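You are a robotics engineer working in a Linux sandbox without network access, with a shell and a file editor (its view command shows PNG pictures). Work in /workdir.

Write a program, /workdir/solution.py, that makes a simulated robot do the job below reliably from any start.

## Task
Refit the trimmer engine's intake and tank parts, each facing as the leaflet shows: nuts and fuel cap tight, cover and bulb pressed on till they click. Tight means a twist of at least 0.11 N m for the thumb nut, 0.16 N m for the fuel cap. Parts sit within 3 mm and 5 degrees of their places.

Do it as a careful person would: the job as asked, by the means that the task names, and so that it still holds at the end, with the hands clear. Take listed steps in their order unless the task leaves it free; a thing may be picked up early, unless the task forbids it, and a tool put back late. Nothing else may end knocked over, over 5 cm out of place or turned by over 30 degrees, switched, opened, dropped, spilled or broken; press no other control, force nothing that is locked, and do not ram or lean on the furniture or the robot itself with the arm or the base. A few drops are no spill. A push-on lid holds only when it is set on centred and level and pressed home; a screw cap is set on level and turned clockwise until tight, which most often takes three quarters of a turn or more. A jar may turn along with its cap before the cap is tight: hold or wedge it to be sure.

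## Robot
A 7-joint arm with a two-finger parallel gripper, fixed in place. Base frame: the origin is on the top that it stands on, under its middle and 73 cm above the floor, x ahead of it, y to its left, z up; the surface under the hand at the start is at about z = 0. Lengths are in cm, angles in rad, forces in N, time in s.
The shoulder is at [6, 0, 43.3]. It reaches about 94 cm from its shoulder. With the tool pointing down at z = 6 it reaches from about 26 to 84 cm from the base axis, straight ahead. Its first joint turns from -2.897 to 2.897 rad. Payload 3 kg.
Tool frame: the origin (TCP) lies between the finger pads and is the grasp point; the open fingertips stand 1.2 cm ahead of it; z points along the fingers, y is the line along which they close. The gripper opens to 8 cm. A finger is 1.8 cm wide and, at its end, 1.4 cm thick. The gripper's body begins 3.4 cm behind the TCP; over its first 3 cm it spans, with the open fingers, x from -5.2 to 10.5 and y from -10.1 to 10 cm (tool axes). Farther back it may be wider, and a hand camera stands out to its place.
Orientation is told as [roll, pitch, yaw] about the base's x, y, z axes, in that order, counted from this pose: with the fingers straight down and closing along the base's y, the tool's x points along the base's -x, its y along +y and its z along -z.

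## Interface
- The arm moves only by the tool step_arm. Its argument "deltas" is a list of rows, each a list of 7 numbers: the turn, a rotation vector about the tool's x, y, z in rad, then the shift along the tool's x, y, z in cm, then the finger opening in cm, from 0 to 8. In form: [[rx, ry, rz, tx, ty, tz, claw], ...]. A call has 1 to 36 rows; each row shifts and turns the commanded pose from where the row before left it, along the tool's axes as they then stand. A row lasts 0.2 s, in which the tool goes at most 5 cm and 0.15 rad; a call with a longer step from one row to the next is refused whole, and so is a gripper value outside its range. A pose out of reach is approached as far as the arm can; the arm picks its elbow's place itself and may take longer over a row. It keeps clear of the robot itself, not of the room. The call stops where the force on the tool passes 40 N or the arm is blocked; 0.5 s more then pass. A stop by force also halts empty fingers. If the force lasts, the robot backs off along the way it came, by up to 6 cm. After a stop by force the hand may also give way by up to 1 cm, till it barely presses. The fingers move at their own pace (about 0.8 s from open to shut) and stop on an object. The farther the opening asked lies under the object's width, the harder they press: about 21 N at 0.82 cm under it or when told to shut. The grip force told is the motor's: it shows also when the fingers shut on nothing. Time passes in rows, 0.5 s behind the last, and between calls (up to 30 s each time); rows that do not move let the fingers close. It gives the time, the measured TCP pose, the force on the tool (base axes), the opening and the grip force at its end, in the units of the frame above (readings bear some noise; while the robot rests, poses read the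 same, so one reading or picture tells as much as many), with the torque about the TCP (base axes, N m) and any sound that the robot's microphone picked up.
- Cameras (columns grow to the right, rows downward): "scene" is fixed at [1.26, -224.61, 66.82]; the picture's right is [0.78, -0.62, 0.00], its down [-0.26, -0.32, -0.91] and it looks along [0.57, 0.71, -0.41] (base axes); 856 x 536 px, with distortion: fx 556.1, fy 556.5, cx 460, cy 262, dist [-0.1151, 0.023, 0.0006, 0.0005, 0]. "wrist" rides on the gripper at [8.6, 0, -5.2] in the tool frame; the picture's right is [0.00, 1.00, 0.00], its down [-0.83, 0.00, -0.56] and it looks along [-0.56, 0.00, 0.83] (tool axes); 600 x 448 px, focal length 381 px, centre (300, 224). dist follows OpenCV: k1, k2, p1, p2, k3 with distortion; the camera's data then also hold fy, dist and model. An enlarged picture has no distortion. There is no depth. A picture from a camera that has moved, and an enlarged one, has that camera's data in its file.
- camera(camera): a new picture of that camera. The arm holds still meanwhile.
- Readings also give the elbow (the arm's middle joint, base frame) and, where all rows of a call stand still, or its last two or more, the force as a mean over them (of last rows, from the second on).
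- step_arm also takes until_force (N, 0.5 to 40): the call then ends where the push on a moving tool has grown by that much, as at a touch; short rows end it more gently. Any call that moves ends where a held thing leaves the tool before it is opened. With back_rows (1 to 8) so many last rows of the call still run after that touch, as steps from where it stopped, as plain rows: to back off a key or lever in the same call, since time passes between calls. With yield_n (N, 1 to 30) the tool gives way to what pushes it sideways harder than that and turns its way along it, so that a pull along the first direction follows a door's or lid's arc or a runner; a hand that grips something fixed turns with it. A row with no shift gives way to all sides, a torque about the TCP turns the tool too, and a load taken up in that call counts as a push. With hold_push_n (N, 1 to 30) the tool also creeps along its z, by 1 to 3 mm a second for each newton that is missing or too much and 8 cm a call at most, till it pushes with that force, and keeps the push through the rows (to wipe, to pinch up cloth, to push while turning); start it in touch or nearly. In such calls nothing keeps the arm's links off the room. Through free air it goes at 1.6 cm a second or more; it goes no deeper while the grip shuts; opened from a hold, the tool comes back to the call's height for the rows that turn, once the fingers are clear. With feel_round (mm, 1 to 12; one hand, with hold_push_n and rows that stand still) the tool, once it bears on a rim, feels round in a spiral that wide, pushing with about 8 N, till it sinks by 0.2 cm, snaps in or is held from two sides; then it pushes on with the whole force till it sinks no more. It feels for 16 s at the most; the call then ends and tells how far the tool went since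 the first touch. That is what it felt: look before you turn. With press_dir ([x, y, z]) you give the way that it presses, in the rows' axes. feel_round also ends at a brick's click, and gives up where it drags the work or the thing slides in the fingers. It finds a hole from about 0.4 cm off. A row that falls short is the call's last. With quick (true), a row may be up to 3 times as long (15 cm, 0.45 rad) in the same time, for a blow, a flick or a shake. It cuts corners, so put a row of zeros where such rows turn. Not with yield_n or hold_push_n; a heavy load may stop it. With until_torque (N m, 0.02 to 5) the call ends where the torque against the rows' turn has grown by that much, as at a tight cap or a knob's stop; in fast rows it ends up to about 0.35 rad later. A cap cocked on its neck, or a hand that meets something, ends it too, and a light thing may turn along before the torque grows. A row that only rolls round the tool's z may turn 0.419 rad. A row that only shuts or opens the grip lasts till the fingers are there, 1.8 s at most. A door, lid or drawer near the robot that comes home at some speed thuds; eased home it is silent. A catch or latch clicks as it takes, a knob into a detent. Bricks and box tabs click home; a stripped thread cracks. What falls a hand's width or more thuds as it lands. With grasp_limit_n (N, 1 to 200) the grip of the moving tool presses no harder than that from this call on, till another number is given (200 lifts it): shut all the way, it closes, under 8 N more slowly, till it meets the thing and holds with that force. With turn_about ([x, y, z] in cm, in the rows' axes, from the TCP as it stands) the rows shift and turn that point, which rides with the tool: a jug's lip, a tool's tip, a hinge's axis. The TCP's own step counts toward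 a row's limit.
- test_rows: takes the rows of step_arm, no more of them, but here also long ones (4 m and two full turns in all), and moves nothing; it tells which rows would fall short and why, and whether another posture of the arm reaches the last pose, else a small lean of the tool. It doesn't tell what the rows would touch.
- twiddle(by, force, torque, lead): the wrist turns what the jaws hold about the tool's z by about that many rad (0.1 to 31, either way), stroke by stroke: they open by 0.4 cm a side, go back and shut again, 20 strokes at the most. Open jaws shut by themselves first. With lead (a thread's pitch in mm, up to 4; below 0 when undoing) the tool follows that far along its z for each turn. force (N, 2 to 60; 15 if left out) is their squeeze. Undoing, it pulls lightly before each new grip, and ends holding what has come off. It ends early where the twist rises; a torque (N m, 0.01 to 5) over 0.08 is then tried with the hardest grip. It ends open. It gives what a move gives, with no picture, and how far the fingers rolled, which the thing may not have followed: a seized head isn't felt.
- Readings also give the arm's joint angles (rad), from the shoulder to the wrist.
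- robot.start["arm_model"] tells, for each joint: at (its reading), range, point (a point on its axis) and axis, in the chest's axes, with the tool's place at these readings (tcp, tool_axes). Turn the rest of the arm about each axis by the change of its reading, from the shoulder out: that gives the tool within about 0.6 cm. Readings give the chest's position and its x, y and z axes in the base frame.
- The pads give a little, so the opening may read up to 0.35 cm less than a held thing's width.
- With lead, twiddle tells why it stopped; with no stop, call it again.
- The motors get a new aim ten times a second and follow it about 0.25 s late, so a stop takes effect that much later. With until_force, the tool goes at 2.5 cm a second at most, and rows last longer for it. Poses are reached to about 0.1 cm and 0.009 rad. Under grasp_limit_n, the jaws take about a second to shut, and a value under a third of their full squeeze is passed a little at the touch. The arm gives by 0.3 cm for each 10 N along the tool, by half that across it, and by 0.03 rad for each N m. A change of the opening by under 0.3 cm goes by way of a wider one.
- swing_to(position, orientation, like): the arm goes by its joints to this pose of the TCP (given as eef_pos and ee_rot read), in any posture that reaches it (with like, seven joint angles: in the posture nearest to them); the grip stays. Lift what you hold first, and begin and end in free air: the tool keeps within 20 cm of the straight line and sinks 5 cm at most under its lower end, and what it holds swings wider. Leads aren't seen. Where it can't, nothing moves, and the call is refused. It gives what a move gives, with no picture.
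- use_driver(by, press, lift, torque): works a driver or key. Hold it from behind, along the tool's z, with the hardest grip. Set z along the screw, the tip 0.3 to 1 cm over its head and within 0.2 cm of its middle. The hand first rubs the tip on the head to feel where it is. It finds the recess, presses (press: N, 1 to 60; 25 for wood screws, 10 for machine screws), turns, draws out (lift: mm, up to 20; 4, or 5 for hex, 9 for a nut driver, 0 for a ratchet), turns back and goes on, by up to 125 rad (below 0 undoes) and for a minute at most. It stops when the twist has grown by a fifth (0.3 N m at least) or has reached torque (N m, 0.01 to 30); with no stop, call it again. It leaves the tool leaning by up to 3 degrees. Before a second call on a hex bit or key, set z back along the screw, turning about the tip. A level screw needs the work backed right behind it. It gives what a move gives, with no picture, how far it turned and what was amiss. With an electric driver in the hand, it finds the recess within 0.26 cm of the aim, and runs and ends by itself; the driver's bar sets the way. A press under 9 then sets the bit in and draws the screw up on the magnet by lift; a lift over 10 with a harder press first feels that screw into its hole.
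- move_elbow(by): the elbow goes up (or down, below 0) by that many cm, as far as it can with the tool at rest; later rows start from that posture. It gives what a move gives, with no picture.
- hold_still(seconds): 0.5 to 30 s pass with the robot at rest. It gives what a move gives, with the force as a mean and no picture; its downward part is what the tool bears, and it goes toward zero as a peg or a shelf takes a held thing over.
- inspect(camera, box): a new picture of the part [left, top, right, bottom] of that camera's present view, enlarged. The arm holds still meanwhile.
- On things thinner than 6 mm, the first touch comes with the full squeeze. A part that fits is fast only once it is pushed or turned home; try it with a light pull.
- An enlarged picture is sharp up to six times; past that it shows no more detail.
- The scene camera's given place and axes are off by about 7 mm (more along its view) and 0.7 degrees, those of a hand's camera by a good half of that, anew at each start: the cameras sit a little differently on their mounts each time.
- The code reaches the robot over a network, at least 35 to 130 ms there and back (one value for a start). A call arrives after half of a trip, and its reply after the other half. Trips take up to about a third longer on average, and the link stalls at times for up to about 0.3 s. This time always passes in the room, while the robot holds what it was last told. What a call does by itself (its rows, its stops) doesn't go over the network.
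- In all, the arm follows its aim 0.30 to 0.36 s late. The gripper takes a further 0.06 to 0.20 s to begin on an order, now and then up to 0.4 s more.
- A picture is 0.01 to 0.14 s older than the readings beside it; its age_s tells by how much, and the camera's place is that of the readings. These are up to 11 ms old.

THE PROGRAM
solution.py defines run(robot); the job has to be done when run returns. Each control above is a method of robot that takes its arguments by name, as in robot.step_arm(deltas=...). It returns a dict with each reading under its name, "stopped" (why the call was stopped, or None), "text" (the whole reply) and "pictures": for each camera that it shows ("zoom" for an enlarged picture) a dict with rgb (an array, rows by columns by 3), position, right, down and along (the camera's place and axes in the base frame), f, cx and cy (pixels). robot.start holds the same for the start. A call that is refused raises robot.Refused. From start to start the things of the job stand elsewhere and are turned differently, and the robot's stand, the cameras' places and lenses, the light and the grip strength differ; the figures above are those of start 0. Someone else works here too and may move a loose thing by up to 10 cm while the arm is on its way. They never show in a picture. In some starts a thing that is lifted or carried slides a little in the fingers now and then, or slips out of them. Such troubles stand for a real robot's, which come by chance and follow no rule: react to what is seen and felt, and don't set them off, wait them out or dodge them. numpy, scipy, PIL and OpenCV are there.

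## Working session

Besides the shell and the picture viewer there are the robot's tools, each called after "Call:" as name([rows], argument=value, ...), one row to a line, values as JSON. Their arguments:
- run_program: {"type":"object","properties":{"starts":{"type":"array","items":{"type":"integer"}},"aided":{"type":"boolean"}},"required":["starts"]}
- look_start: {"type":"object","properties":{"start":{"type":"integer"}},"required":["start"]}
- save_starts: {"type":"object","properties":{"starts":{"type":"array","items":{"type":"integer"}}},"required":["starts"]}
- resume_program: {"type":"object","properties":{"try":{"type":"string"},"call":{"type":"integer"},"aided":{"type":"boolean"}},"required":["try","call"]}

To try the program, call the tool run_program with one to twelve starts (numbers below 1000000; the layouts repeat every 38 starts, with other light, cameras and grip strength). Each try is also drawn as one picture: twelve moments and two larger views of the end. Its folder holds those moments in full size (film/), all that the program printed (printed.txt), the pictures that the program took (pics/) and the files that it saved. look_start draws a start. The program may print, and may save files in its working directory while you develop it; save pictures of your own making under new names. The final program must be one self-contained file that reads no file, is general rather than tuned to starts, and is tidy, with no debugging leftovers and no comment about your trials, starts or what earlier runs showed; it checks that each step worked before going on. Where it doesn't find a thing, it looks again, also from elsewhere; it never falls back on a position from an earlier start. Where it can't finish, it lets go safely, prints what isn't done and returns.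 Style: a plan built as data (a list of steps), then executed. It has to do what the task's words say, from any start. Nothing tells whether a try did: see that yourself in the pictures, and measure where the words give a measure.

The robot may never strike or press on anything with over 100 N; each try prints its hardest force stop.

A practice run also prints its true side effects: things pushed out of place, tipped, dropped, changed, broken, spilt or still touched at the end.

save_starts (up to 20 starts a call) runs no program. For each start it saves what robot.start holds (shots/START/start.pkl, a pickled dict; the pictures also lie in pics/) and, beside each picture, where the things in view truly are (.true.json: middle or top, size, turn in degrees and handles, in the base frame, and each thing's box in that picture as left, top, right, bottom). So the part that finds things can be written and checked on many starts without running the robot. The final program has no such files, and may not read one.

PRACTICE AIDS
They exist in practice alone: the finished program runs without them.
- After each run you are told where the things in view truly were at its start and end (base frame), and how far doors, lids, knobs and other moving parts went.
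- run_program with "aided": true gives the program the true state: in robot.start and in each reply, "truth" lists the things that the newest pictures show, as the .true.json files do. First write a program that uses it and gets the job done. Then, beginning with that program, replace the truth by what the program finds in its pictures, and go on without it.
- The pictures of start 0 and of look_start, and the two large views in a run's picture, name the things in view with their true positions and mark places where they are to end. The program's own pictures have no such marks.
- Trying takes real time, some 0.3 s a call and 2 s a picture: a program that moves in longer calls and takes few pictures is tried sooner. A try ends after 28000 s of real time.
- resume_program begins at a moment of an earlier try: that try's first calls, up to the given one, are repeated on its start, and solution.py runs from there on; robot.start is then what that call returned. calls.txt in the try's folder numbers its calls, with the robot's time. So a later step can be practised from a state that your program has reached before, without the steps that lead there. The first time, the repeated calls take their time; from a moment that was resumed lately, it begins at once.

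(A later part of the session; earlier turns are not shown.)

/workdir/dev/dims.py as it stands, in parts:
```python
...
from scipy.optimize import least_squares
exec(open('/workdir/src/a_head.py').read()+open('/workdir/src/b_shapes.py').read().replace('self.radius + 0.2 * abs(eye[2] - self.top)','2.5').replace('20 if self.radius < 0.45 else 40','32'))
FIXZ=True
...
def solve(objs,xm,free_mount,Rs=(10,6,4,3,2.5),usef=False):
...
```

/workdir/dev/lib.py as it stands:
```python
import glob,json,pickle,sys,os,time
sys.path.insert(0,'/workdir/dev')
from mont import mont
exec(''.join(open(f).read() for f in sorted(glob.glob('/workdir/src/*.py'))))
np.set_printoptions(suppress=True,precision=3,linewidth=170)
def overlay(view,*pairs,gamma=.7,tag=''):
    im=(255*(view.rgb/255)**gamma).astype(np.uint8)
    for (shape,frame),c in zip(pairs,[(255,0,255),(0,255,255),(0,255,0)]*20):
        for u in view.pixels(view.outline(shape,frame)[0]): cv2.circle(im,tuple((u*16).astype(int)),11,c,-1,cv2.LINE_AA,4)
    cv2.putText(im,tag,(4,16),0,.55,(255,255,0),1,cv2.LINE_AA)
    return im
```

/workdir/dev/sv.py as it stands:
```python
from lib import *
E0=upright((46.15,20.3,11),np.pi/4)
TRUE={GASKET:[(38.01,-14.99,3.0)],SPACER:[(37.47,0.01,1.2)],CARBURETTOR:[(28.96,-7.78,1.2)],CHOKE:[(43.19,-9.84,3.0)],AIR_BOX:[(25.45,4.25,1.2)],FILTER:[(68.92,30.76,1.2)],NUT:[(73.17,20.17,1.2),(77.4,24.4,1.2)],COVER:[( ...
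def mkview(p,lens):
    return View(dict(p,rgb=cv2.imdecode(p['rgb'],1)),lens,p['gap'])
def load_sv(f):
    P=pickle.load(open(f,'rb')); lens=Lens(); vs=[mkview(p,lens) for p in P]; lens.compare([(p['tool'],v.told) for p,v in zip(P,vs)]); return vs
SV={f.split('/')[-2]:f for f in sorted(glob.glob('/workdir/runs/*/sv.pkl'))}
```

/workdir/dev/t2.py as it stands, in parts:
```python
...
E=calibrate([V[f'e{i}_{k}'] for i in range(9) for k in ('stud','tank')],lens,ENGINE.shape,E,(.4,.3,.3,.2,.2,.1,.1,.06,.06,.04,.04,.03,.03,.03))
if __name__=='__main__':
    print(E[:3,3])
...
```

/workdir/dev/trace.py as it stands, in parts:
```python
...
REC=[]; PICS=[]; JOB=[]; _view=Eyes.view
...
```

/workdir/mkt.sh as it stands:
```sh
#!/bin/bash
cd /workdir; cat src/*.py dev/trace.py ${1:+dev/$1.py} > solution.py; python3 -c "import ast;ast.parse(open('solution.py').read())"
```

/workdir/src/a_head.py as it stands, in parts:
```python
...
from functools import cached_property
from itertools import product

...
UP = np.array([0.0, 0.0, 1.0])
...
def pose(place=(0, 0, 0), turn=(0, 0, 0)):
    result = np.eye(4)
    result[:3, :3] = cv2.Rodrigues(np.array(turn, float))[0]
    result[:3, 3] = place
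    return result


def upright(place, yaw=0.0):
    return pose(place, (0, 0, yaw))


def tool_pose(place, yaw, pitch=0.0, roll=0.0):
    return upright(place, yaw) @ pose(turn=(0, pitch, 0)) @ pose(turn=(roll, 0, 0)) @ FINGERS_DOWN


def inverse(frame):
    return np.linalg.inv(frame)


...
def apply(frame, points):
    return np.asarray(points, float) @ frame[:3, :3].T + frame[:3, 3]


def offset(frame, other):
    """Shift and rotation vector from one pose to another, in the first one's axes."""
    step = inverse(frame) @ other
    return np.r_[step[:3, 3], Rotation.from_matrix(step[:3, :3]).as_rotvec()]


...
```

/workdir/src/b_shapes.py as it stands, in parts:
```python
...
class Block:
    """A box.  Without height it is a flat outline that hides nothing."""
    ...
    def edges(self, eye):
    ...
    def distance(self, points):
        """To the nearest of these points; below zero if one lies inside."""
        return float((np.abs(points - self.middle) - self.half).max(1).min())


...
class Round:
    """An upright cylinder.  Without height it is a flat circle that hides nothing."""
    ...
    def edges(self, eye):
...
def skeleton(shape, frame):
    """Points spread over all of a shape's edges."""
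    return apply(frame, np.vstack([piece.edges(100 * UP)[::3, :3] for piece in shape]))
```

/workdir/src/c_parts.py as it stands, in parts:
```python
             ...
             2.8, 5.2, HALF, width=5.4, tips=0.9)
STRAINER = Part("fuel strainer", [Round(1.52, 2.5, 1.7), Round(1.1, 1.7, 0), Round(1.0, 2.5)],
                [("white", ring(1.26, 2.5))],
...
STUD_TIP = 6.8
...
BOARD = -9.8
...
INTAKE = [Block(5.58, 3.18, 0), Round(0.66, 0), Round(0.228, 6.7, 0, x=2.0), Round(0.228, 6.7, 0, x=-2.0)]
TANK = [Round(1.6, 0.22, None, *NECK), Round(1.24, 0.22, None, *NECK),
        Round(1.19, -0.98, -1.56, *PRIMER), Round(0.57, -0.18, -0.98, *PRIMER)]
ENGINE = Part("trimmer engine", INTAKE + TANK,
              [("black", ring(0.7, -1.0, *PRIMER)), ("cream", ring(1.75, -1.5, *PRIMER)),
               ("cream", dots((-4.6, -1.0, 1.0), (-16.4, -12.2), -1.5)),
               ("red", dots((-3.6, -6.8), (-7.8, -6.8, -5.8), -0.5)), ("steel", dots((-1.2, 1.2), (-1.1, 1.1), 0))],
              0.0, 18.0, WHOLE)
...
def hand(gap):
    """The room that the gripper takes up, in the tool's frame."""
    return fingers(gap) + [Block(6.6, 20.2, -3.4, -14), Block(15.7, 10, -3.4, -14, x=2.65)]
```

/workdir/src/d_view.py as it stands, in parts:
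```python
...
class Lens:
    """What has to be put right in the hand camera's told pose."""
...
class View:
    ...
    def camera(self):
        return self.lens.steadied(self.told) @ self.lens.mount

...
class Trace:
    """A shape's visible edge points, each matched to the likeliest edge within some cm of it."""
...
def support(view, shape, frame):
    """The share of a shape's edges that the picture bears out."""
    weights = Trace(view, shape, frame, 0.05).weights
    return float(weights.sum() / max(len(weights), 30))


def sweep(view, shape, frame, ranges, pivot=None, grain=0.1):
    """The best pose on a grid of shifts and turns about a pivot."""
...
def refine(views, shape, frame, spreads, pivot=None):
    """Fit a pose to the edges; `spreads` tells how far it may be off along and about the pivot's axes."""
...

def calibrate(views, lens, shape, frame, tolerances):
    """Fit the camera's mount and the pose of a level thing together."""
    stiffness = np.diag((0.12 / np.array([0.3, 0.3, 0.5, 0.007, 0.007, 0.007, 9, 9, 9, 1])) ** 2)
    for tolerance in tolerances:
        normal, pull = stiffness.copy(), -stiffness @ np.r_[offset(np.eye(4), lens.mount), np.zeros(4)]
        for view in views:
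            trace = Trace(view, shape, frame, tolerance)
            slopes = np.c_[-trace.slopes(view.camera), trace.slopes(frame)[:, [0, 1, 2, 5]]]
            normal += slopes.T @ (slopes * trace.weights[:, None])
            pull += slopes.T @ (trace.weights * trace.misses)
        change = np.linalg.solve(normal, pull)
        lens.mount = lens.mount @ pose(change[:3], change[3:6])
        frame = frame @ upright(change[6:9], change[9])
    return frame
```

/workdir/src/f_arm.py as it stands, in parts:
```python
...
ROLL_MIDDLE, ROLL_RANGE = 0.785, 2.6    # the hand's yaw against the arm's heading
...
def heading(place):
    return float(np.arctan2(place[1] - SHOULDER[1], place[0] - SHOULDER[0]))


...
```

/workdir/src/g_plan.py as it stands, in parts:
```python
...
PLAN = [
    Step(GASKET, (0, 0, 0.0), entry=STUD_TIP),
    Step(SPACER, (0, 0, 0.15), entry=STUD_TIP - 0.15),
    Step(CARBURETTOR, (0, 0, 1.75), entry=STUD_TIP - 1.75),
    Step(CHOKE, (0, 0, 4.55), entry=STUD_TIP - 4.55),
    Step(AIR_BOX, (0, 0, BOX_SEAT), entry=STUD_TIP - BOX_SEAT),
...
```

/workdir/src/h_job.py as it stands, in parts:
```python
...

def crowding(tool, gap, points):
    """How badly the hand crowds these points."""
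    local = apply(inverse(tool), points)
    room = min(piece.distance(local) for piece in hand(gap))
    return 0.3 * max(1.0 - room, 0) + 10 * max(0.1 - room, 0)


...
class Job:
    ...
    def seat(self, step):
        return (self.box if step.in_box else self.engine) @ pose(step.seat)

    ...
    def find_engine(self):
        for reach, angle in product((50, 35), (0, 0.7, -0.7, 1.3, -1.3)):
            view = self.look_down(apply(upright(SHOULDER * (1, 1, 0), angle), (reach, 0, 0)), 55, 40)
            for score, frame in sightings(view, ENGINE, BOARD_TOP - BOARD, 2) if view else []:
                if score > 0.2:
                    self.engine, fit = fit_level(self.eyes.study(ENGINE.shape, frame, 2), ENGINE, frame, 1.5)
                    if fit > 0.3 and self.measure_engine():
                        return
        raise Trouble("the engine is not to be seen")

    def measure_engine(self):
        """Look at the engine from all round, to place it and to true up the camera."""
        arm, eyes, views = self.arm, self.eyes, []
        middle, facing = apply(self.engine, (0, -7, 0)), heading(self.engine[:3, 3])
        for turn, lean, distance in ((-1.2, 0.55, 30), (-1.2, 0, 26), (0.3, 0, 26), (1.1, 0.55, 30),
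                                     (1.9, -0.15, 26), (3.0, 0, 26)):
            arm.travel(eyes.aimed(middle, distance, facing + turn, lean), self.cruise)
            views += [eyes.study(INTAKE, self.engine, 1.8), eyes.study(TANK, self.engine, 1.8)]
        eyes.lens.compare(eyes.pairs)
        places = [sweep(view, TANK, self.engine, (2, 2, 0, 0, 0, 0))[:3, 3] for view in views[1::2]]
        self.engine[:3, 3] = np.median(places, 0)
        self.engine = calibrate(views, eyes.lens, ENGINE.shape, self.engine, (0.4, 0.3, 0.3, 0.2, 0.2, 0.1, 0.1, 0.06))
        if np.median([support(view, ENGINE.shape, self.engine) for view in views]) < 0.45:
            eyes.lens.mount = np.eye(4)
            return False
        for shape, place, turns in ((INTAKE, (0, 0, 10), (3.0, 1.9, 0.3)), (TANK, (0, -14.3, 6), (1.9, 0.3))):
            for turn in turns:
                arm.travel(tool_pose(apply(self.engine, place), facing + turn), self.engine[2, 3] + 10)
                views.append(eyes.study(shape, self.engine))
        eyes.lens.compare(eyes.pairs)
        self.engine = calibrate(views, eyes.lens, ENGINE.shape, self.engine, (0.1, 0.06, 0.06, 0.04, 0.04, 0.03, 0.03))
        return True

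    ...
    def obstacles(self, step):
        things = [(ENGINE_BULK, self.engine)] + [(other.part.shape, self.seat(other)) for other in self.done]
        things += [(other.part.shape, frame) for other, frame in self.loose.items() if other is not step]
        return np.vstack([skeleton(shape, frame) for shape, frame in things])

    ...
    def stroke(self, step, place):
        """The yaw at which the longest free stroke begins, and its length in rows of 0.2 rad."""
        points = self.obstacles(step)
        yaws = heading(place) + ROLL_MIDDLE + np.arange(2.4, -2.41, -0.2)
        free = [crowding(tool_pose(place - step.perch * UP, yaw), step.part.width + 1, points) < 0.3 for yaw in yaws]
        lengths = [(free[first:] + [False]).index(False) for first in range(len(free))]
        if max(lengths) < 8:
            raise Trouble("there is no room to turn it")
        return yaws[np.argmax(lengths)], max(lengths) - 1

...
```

```bash
cd /workdir; grep -E "SEE (spot|find)" runs/025_start0/log.txt | cut -c1-110 | head -24; grep -B8 -A3 "no longer" runs/025_start0/log.txt | cut -c1-150; grep -h -E "SEE (seated)" runs/025_*/log.txt | sort | cut -c1-110;  grep -h -E "SEE (find)" runs/025_*/log.txt | cut -c1-110
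```

```text
SEE find_engine trimmer engine pic 2 0.4 [46.441 19.881 10.993] yaw 44.6 tilt 0.0
SEE spot intake gasket pic 21 0.82 [ 38.052 -15.015   2.957] yaw 45.1 tilt 0.0
SEE spot intake gasket pic 22 0.42 [ 38.477 -15.504   1.157] yaw 44.7 tilt 0.0
SEE spot intake gasket pic 23 0.2 [ 41.294 -12.698   1.156] yaw 45.2 tilt 0.0
SEE spot intake gasket pic 24 0.14 [ 35.979 -18.847   1.156] yaw 61.5 tilt 0.0
SEE spot intake gasket pic 25 0.11 [ 37.507 -12.796   1.156] yaw 134.5 tilt 0.0
SEE spot spacer block pic 26 0.82 [37.477 -0.011  1.155] yaw 45.0 tilt 0.0
SEE spot carburettor pic 27 0.69 [28.979 -7.811  1.155] yaw 45.1 tilt 0.0
SEE spot choke plate pic 28 0.82 [43.209 -9.854  2.957] yaw 45.0 tilt 0.0
SEE spot choke plate pic 29 0.33 [ 43.842 -10.25    1.157] yaw 45.6 tilt 0.0
SEE spot air box pic 30 0.65 [25.444  4.223  1.159] yaw 45.1 tilt 0.0
SEE spot fuel strainer pic 31 0.18 [29.742 25.921  1.156] yaw -0.0 tilt 0.0
SEE spot fuel strainer pic 32 0.06 [21.273 28.486  1.156] yaw -0.0 tilt 0.0
SEE spot thumb nut pic 34 0.72 [73.207 20.141  1.156] yaw 0.0 tilt 0.0
SEE spot thumb nut pic 35 0.77 [77.444 24.394  1.156] yaw 0.0 tilt 0.0
SEE spot air filter pic 36 0.88 [68.948 30.757  1.159] yaw 45.0 tilt 0.0
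SEE spot filter cover pic 37 0.77 [61.521 38.877  1.159] yaw 45.1 tilt 0.0
SEE spot fuel strainer pic 38 0.44 [83.413 30.414  1.157] yaw -0.0 tilt 0.0
SEE spot primer bulb pic 39 0.7 [71.081 44.948  1.157] yaw 0.0 tilt 0.0
SEE spot fuel cap pic 40 0.77 [77.811 38.218  1.157] yaw -0.0 tilt 0.0
SEE spot fuel strainer pic 43 0.51 [83.434 30.429  1.157] yaw -0.0 tilt 0.0
SEE spot fuel strainer pic 71 0.18 [28.917 25.245  1.156] yaw -0.0 tilt 0.0
SEE spot fuel strainer pic 72 0.06 [21.446 28.396  1.156] yaw 0.0 tilt 0.0
SEE spot thumb nut pic 74 0.76 [74.125 28.18   1.156] yaw 0.0 tilt 0.0
SEE seated air box pic 68 0.67 [46.141 20.344 15.978] yaw 45.1 tilt 0.1
DID seated air box True 
DID fit air box  
    . 280.9 [51.16, 15.35, 24.99] [0.002, 0.002, 0.63] F [0.15, -0.09, 0.01] T [0.03, -0.05, 0.02] g 7.97 0.0 q [0.16, 0.11, 0.16, 2.48, -0.03, 0.56, 
DID carry_out air box  
STEP thumb nut
    . 285.1 [73.15, 20.17, 7.58] [0.002, 0.002, 0.53] F [0.35, -0.16, -0.29] T [0.03, 0.02, 0.03] g 3.02 0.1 q [0.22, 1.01, 0.08, 1.47, -0.11, 0.67, -
SEE look_again thumb nut pic 69 0.01 [72.383 19.711  1.156] yaw -0.0 tilt 0.0
TROUBLE take thumb nut it is no longer where it was seen
    . 286.5 [73.15, 20.17, 7.58] [0.002, 0.002, 0.521] F [0.14, -0.09, -0.01] T [0.01, 0.02, 0.01] g 4.0 0.1 q [0.22, 1.01, 0.08, 1.47, -0.11, 0.67, -
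    . 290.5 [51.13, 15.36, 24.97] [-0.002, 0.003, 0.63] F [-0.6, 0.18, -0.01] T [-0.01, -0.02, -0.02] g 4.0 0.0 q [0.16, 0.11, 0.17, 2.48, -0.04, 0.56
    . 291.9 [51.13, 15.36, 24.97] [-0.002, 0.003, 0.63] F [-0.05, 0.12, 0.25] T [0.04, -0.02, -0.02] g 7.97 0.1 q [0.16, 0.11, 0.17, 2.48, -0.04, 0.56
SEE seated air box pic 66 0.73 [46.219 20.271 16.013] yaw 45.1 tilt 0.3
SEE seated air box pic 68 0.67 [46.141 20.344 15.978] yaw 45.1 tilt 0.1
SEE seated air box pic 81 0.68 [46.139 20.295 15.972] yaw 45.3 tilt 0.1
SEE seated carburettor pic 55 0.88 [46.174 20.368 12.666] yaw 45.0 tilt 0.1
SEE seated carburettor pic 58 0.85 [46.182 20.325 12.699] yaw 45.1 tilt 0.1
SEE seated carburettor pic 71 0.86 [46.16  20.346 12.686] yaw 45.1 tilt 0.1
SEE seated choke plate pic 60 0.81 [46.229 20.271 15.43 ] yaw 45.0 tilt 0.4
SEE seated choke plate pic 63 0.81 [46.229 20.248 15.468] yaw 45.1 tilt 0.2
SEE seated choke plate pic 76 0.79 [46.194 20.249 15.486] yaw 45.3 tilt 0.2
SEE seated intake gasket pic 45 0.7 [46.106 20.3   11.009] yaw 45.0 tilt 0.4
SEE seated intake gasket pic 48 0.69 [46.115 20.213 11.035] yaw 44.9 tilt 0.5
SEE seated intake gasket pic 61 0.73 [46.155 20.255 11.064] yaw 45.0 tilt 0.3
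SEE seated spacer block pic 50 0.67 [46.141 20.278 11.098] yaw 45.0 tilt 0.2
SEE seated spacer block pic 53 0.66 [46.139 20.301 11.08 ] yaw 45.9 tilt 0.4
SEE seated spacer block pic 66 0.66 [46.173 20.282 11.066] yaw 45.4 tilt 0.6
SEE find_engine trimmer engine pic 2 0.4 [46.441 19.881 10.993] yaw 44.6 tilt 0.0
SEE find_engine trimmer engine pic 2 0.37 [46.595 19.752 11.018] yaw 45.5 tilt 0.0
SEE find_engine trimmer engine pic 15 0.32 [48.008 23.562 11.011] yaw 31.0 tilt 0.0
SEE find_engine trimmer engine pic 29 0.36 [47.251 19.965 11.008] yaw 45.6 tilt 0.0
SEE find_engine trimmer engine pic 46 0.38 [46.825 19.9   11.008] yaw 44.4 tilt 0.0
SEE find_engine trimmer engine pic 2 0.66 [45.761 19.828 10.995] yaw 45.0 tilt 0.0
SEE find_engine trimmer engine pic 2 0.36 [46.426 20.418 10.999] yaw 43.9 tilt 0.0
SEE find_engine trimmer engine pic 16 0.43 [46.11  20.918 10.992] yaw 44.9 tilt 0.0
```

```bash
cd /workdir; for s in 0 4 5; do grep -E "STEP|DID height|look_in_hand" runs/025_start$s/log.txt | awk '/STEP/{printf "\n%s %s:",$2,$3} /SEE/{for(i=1;i<=NF;i++) if($i=="pic") printf " %s",$(i+2)} /DID height/{printf " h=%.2f",$NF}' ; done
```

```text
intake gasket: 0.89 0.9 0.75 0.75 h=2.73
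spacer block: 0.87 0.87 0.84 0.87 h=1.41
carburettor : 0.8 0.85 0.82 0.85 h=-0.00
choke plate: 0.82 0.82 0.85 0.85 h=0.29
air box: 0.79 0.82 0.69 0.69 h=0.06
thumb nut:
thumb nut: 0.93 0.93 0.86 0.87 h=0.54
thumb nut: 0.78 0.79 0.81 0.73
thumb nut: 0.81 0.78 0.79 0.72
thumb nut: 0.81 0.8 0.81 0.74
intake gasket: 0.88 0.88 0.79 0.8 h=6.72 h=6.72 0.79 0.78 h=2.72
spacer block: 0.88 0.9 0.87 0.9 h=1.51
carburettor : 0.8 0.88 0.87 0.89 h=0.07
choke plate: 0.84 0.85 0.85 0.85 h=0.54
air box: 0.83 0.85 0.72 0.72 h=1.86 h=1.86 0.72 0.72 h=0.10
thumb nut: 0.91 0.79 0.9 0.95 h=0.54
thumb nut: 0.89 0.82 0.89 0.92 h=0.54
thumb nut: 0.92 0.8 0.9 0.96 h=0.98 h=0.98 0.93 0.94 h=0.55
thumb nut: 0.87 0.82 0.89 0.77
thumb nut: 0.88 0.83 0.86 0.76
intake gasket: 0.91 0.91 0.77 0.73 h=2.66
spacer block: 0.88 0.86 0.83 0.85 h=1.53
carburettor : 0.82 0.87 0.82 0.84 h=0.00
choke plate: 0.8 0.8 0.82 0.83 h=0.41
air box: 0.77 0.8 0.67 0.68 h=0.04
thumb nut: 0.86 0.8 0.87 0.76 h=0.57
thumb nut: 0.84 0.82 0.86 0.89 h=0.56
thumb nut: 0.88 0.79 0.87 0.89 h=0.93 h=0.93 0.87 0.88 h=0.55
thumb nut: 0.87 0.79 0.82 0.76
thumb nut: 0.86 0.8 0.87 0.88
```

```bash
cd /workdir; python3 - <<'EOF'
p='/workdir/src/d_view.py'; s=open(p).read()
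i=s.index('def calibrate')
s=s[:i]+'''def calibrate(views, lens, shape, frame, tolerances, apparent=None):
    """Fit the camera's mount and the pose of a level thing together.

    `apparent` may give, for each view, the pose that this view alone shows; then the start may be far off.
    """
    stiffness = np.diag((0.12 / np.array([0.3, 0.3, 0.5, 0.007, 0.007, 0.007, 9, 9, 9, 1])) ** 2)
    apparent = apparent and [inverse(view.camera) @ seen for view, seen in zip(views, apparent)]
    for tolerance in tolerances:
        normal, pull = stiffness.copy(), -stiffness @ np.r_[offset(np.eye(4), lens.mount), np.zeros(4)]
        for number, view in enumerate(views):
            seen = view.camera @ apparent[number] if apparent else frame
            trace = Trace(view, shape, seen, 0.05 if apparent else tolerance)
            ahead = trace.slopes(frame) @ offset(frame, seen)
            weights = trace.weights / (1 + (ahead / tolerance) ** 2)
            slopes = np.c_[-trace.slopes(view.camera), trace.slopes(frame)[:, [0, 1, 2, 5]]]
            normal += slopes.T @ (slopes * weights[:, None])
            pull += slopes.T @ (weights * (trace.misses + ahead))
        change = np.linalg.solve(normal, pull)
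        lens.mount = lens.mount @ pose(change[:3], change[3:6])
        frame = frame @ upright(change[6:9], change[9])
    return frame


'''
open(p,'w').write(s)
EOF
cat >> dev/sv.py <<'EOF'
def load(run):
    REC,PICS,L,engine,*rest=pickle.load(open(f'/workdir/runs/{run}/rec.pkl','rb')); lens=Lens(); lens.__dict__.update(L)
    class R: pass
    r=R(); r.rec,r.pics,r.lens,r.engine=REC,PICS,lens,engine; r.view=lambda n:mkview(PICS[n],lens); return r
PARTS={p.name:p for p in TRUE}
def sheet(ims,cols=3):
    ims=ims+[0*ims[0]]*(-len(ims)%cols)
    cv2.imwrite('/workdir/pics/m.png',np.vstack([np.hstack(ims[i:i+cols]) for i in range(0,len(ims),cols)])[...,::-1])
EOF
cd dev; cat > t6.py <<'EOF'
from sv import *
for run,first in (('025_start3',3),('025_start3',30),('025_start3',47),('025_start5',3),('025_start0',3),('025_start4',3)):
    r=load(run); lens=r.lens; lens.mount=np.eye(4)
    E=[x for x in r.rec if x[2]==first-1][0][4]; views=[r.view(n) for n in range(first,first+12)]
    t=time.time(); app=[];S=[]
    for v,shape in zip(views,[INTAKE,TANK]*6):
        piv=E@pose(skeleton(shape,np.eye(4)).mean(0)*(1,1,0))
        f=sweep(v,shape,E,(2,2,0,0,0,0.03),piv,0.15); f=refine([v],shape,f,(.5,.5,.7,.01,.01,.03),f@inverse(E)@piv); app.append(f); S.append(support(v,shape,f))
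    print(run,np.round(S,2),round(time.time()-t,1))
    F=calibrate(views,lens,ENGINE.shape,E,(1,.5,.2,.1,.05),app); print('  ',F[:3,3],offset(np.eye(4),lens.mount))
    F=calibrate(views,lens,ENGINE.shape,F,(.1,.06,.06)); print('  ',F[:3,3],offset(np.eye(4),lens.mount),np.round([support(v,ENGINE.shape,F) for v in views],2))
r=load('025_start0'); ims=[]
for x in r.rec:
    if x[2] in (38,39,40,43,34,27): ims.append(overlay(r.view(x[2]),(PARTS[x[1]].shape,x[4]),tag=f'{x[1]} {x[3]:.2f}',gamma=1))
sheet(ims)
EOF
python3 t6.py
```

```text
025_start3 [0.89 0.8  0.83 0.57 0.82 0.74 0.85 0.76 0.86 0.57 0.8  0.79] 1.2
   [46.166 20.292 10.951] [ 0.443 -0.256  0.746  0.008  0.008  0.003]
   [46.166 20.295 10.956] [ 0.437 -0.256  0.739  0.008  0.008  0.003] [0.85 0.78 0.76 0.72 0.76 0.68 0.82 0.75 0.84 0.78 0.8  0.79]
025_start3 [0.89 0.8  0.83 0.45 0.81 0.51 0.84 0.75 0.8  0.81 0.8  0.8 ] 1.2
   [46.17  20.304 10.949] [ 0.486 -0.249  0.742  0.008  0.006  0.003]
   [46.179 20.315 10.957] [ 0.494 -0.241  0.737  0.008  0.006  0.005] [0.85 0.79 0.78 0.72 0.79 0.68 0.81 0.74 0.8  0.75 0.77 0.75]
025_start3 [0.89 0.81 0.85 0.49 0.81 0.74 0.85 0.77 0.87 0.82 0.79 0.57] 1.1
   [46.176 20.305 10.937] [ 0.483 -0.215  0.755  0.01   0.006  0.003]
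   [46.18  20.311 10.943] [ 0.491 -0.209  0.751  0.01   0.006  0.004] [0.87 0.73 0.83 0.76 0.8  0.69 0.82 0.74 0.86 0.77 0.79 0.77]
025_start5 [0.88 0.78 0.83 0.7  0.8  0.71 0.82 0.7  0.82 0.82 0.79 0.77] 1.1
   [46.163 20.319 10.956] [-0.115 -0.502 -0.694 -0.006 -0.006 -0.001]
   [46.163 20.319 10.952] [-0.112 -0.502 -0.698 -0.006 -0.006 -0.001] [0.82 0.75 0.77 0.7  0.77 0.67 0.79 0.69 0.81 0.76 0.73 0.73]
025_start0 [0.86 0.8  0.79 0.73 0.78 0.73 0.83 0.7  0.76 0.82 0.78 0.76] 1.1
   [46.184 20.308 10.953] [ 0.163 -0.505 -0.503 -0.006  0.002  0.   ]
   [46.185 20.31  10.955] [ 0.169 -0.495 -0.508 -0.005  0.001  0.   ] [0.83 0.73 0.75 0.66 0.76 0.66 0.78 0.67 0.7  0.78 0.76 0.66]
025_start4 [0.84 0.83 0.85 0.77 0.81 0.77 0.84 0.75 0.85 0.82 0.83 0.82] 1.1
   [46.174 20.314 10.941] [ 0.029  0.14   0.263 -0.007  0.011  0.003]
   [46.177 20.316 10.939] [ 0.036  0.143  0.257 -0.007  0.011  0.004] [0.83 0.82 0.82 0.76 0.75 0.74 0.81 0.72 0.78 0.8  0.81 0.78]
```

View /workdir/pics/m.png

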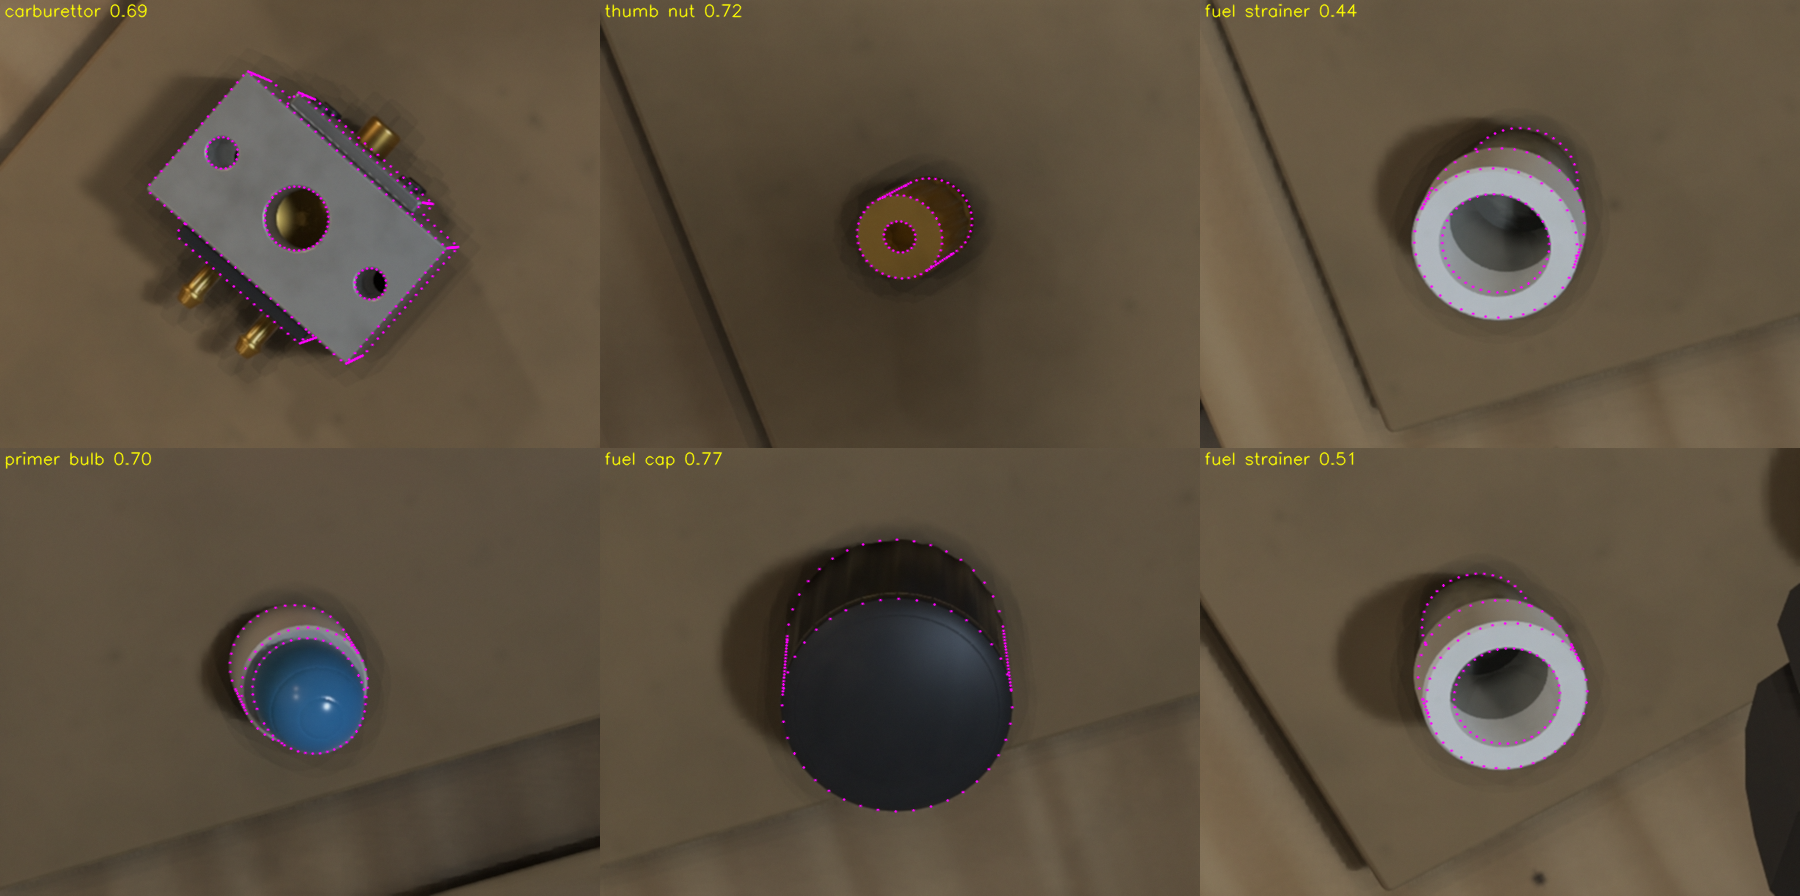

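```bash
cd /workdir/dev; cat > fitdim.py <<'EOF'
from sv import *
def fitdims(name,build,x0,cases,spreads=(.2,.2,0,0,0,0)):
    x=np.array(x0,float)
    for tol in (.1,.08,.06,.04,.04,.03,.03):
        shape=build(*x); A=[];b=[];W=[]; n=len(cases); free=[i for i in range(6) if spreads[i]]
        for k,c in enumerate(cases):
            v,f=c; tr=Trace(v,shape,f,tol); eye=apply(inverse(f),v.camera[:3,3])
            e0=np.vstack([p.edges(eye) for p in shape])[:,:3]; loc=apply(inverse(f),tr.points)
            idx=np.linalg.norm(loc[:,None]-e0[None],axis=2).argmin(1); J=[]
            for i in range(len(x)):
                for h in (1e-4,-1e-4):
                    e1=np.vstack([p.edges(eye) for p in build(*(x+h*np.eye(len(x))[i]))])[:,:3]
                    if len(e1)==len(e0): break
                J.append((((e1-e0)[idx]/h)@f[:3,:3].T*tr.pulls).sum(1))
            P=np.zeros((len(idx),n*len(free))); P[:,k*len(free):(k+1)*len(free)]=tr.slopes(f)[:,free]
            A.append(np.c_[np.array(J).T,P]); b.append(tr.misses); W.append(tr.weights)
        A,b,W=np.vstack(A),np.concatenate(b),np.concatenate(W)
        d=np.linalg.solve(A.T@(A*W[:,None])+.3*np.eye(A.shape[1]),A.T@(W*b)); x+=d[:len(x)]
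        for k,c in enumerate(cases):
            ch=np.zeros(6); ch[free]=d[len(x)+k*len(free):len(x)+(k+1)*len(free)]; c[1]=c[1]@pose(ch[:3],ch[3:])
    print(name,x,np.round([support(v,build(*x),f) for v,f in cases],2)); return x
def cases_of(runs,name,tags,least=.35):
    C=[]
    for run in runs:
        r=load(run); C+=[[r.view(x[2]),x[4]] for x in r.rec if x[1]==name and x[0] in tags and x[3]>least]
    return C
if __name__=='__main__':
    C=cases_of(['025_start0','025_start4','025_start5'],'fuel strainer',('spot',))[::2]
    B=lambda a,b,c,d,e:[Round(a,b,c),Round(d,c,0),Round(e,b)]
    x=fitdims('strainer',B,(1.55,2.5,1.7,1.1,1.02),C); print([c[1][:3,3] for c in C[:4]])
EOF
python3 fitdim.py
```

```text
strainer [1.571 2.369 1.552 1.147 1.047] [0.87 0.87 0.84 0.87 0.89 0.88 0.89 0.88 0.85 0.87 0.88 0.88 0.83]
[array([83.521, 30.421,  1.157]), array([83.5  , 30.423,  1.157]), array([83.472, 30.461,  1.157]), array([83.476, 30.426,  1.157])]
```

```bash
cd /workdir; python3 - <<'EOF'
def sub(p,a,b):
    s=open(p).read(); assert s.count(a)==1,(p,a,s.count(a)); open(p,'w').write(s.replace(a,b))
sub('src/c_parts.py','[Round(1.52, 2.5, 1.7), Round(1.1, 1.7, 0), Round(1.0, 2.5)]','[Round(1.57, 2.47, 1.66), Round(1.14, 1.66, 0), Round(1.045, 2.47)]')
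J='src/h_job.py'
sub(J,'''        places = [sweep(view, TANK, self.engine, (2, 2, 0, 0, 0, 0))[:3, 3] for view in views[1::2]]
        self.engine[:3, 3] = np.median(places, 0)
        self.engine = calibrate(views, eyes.lens, ENGINE.shape, self.engine, (0.4, 0.3, 0.3, 0.2, 0.2, 0.1, 0.1, 0.06))
''','''        apparent = []
        for view, shape in zip(views, cycle((INTAKE, TANK))):
            pivot = pose(skeleton(shape, np.eye(4)).mean(0) * (1, 1, 0))
            frame = sweep(view, shape, self.engine, (2, 2, 0, 0, 0, 0.03), self.engine @ pivot, 0.15)
            apparent.append(refine([view], shape, frame, (0.5, 0.5, 0.7, 0.01, 0.01, 0.03), frame @ pivot))
        self.engine = calibrate(views, eyes.lens, ENGINE.shape, self.engine, (1, 0.5, 0.2, 0.1, 0.05), apparent)
''')
sub('src/a_head.py','import product','import cycle, product')
sub(J,'''def crowding(tool, gap, points):
    """How badly the hand crowds these points."""
    local = apply(inverse(tool), points)
    room = min(piece.distance(local) for piece in hand(gap))
    return 0.3 * max(1.0 - room, 0) + 10 * max(0.1 - room, 0)
''','''def room(tool, gap, points):
    """How far the hand stays from these points."""
    local = apply(inverse(tool), points)
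    return min(piece.distance(local) for piece in hand(gap))


def crowding(tool, gap, points):
    return float(np.interp(room(tool, gap, points), (-1, 0.1, 1), (12, 0.3, 0)))
''')
sub(J,"crowding(tool_pose(place - step.perch * UP, yaw), step.part.width + 1, points) < 0.3","room(tool_pose(place, yaw), step.part.width + 1, points) > 0.4")
sub(J,"if fit > 0.3 and self.measure_engine()","if fit > 0.2 and self.measure_engine()")
EOF
./mkt.sh; cd dev; cat > t7.py <<'EOF'
from sv import *
job=Job.__new__(Job); job.engine=job.box=E0; job.loose={}
for k in (5,6,11):
    job.done=PLAN[:k]; step=PLAN[k]; place=job.seat(step)[:3,3]+(step.perch+step.part.tips+1.2)*UP
    print(job.stroke(step,place),np.round([room(tool_pose(place,y),step.part.width+1,job.obstacles(step)) for y in heading(place)+ROLL_MIDDLE+np.arange(2.4,-2.41,-.2)],1))
EOF
python3 t7.py
```

```text
Traceback (most recent call last):
  File "/workdir/dev/t7.py", line 5, in <module>
    print(job.stroke(step,place),np.round([room(tool_pose(place,y),step.part.width+1,job.obstacles(step)) for y in heading(place)+ROLL_MIDDLE+np.arange(2.4,-2.41,-.2)],1))
          ~~~~~~~~~~^^^^^^^^^^^^
  File "<string>", line 1106, in stroke
lib.Trouble: there is no room to turn it
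```

```bash
cd /workdir/dev; sed -i 's/print(job.stroke(step,place),/print(/' t7.py; python3 t7.py
```

```text
[0.5 0.3 0.2 0.2 0.2 0.2 0.2 0.2 0.2 0.2 0.2 0.2 0.3 0.5 0.7 0.7 0.4 0.2 0.2 0.2 0.2 0.2 0.2 0.2 0.2]
[0.6 0.4 0.2 0.2 0.2 0.2 0.2 0.2 0.2 0.2 0.2 0.2 0.4 0.6 0.7 0.7 0.5 0.3 0.2 0.2 0.2 0.2 0.2 0.2 0.2]
[0.  0.  0.1 0.5 0.9 1.  0.9 0.6 0.  0.  0.  0.  0.  0.  0.  0.  0.  0.  0.1 0.1 0.5 1.  0.3 0.  0. ]
```

```bash
cd /workdir; cat > dev/ed.py <<'EOF'
def sub(p,a,b):
    p='/workdir/src/'+p; s=open(p).read(); assert s.count(a)==1,(p,a,s.count(a)); open(p,'w').write(s.replace(a,b))
def between(p,a,b,new):
    p='/workdir/src/'+p; s=open(p).read(); assert s.count(a)==1,(p,a,s.count(a)); i=s.index(a); j=s.index(b,i+1) if b else len(s); open(p,'w').write(s[:i]+new+s[j:])
J='h_job.py'
EOF
cd dev; python3 - <<'EOF'
from ed import *
between('c_parts.py','ENGINE_BULK = ','\n\ndef fingers','''ENGINE_BULK = [Block(26, 26, -8.6, BOARD, 0.5, -5.3),                               # base plate
               Block(11.2, 5.6, -1.55, -8.6, 0.1, -14.3),                           # tank
               Block(15, 8.6, -1.5, -8.6, -0.3, -6.8), Block(15, 5, 0, -1.5, -0.3, -6.8),   # crankcase
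               Block(5, 4, -2, -8.6, 9.3, -6.8),                                    # shaft
               Block(8.4, 7.5, 0, -8.6, 0.8, 1),                                    # cylinder
               Block(4.5, 1.4, -2, -8.6, -5.3, -0.7), Block(2, 3, -3, -8.6, 0, 5.8),        # starter grip, plug
               Round(0.25, STUD_TIP, 0, x=2.0), Round(0.25, STUD_TIP, 0, x=-2.0)]
''')
EOF
python3 t7.py; cd ..; ./mkt.sh
```

```text
[0.7 0.7 0.7 0.7 0.7 0.7 0.7 0.7 0.7 0.6 0.7 0.7 0.7 0.7 0.7 0.7 0.7 0.7 0.7 0.7 0.6 0.7 0.7 0.7 0.7]
[0.7 0.7 0.7 0.7 0.3 0.2 0.4 0.4 0.2 0.3 0.7 0.7 0.7 0.7 0.7 0.7 0.7 0.7 0.7 0.5 0.2 0.3 0.4 0.3 0.2]
[0.7 1.  1.  0.8 0.9 1.  0.9 0.8 1.  0.9 0.8 0.6 0.6 0.7 0.6 0.7 0.8 1.  0.1 0.1 0.5 1.  0.3 0.  0.2]
```

```bash
cd /workdir; sed -i 's/step.part.width + 1, points) > 0.4/step.part.width + 1, points) > 0.15/' src/h_job.py; cd dev; sed -i 's/print(np.round/print(job.stroke(step,place),np.round/' t7.py; python3 t7.py | cut -c1-60; cd ..; ./mkt.sh
```

```text
(np.float64(3.666426798081879), 24) [0.7 0.7 0.7 0.7 0.7 0.7
(np.float64(3.6386413013557766), 24) [0.7 0.7 0.7 0.7 0.3 0.
(np.float64(3.3534018382579274), 17) [0.7 1.  1.  0.8 0.9 1.
```

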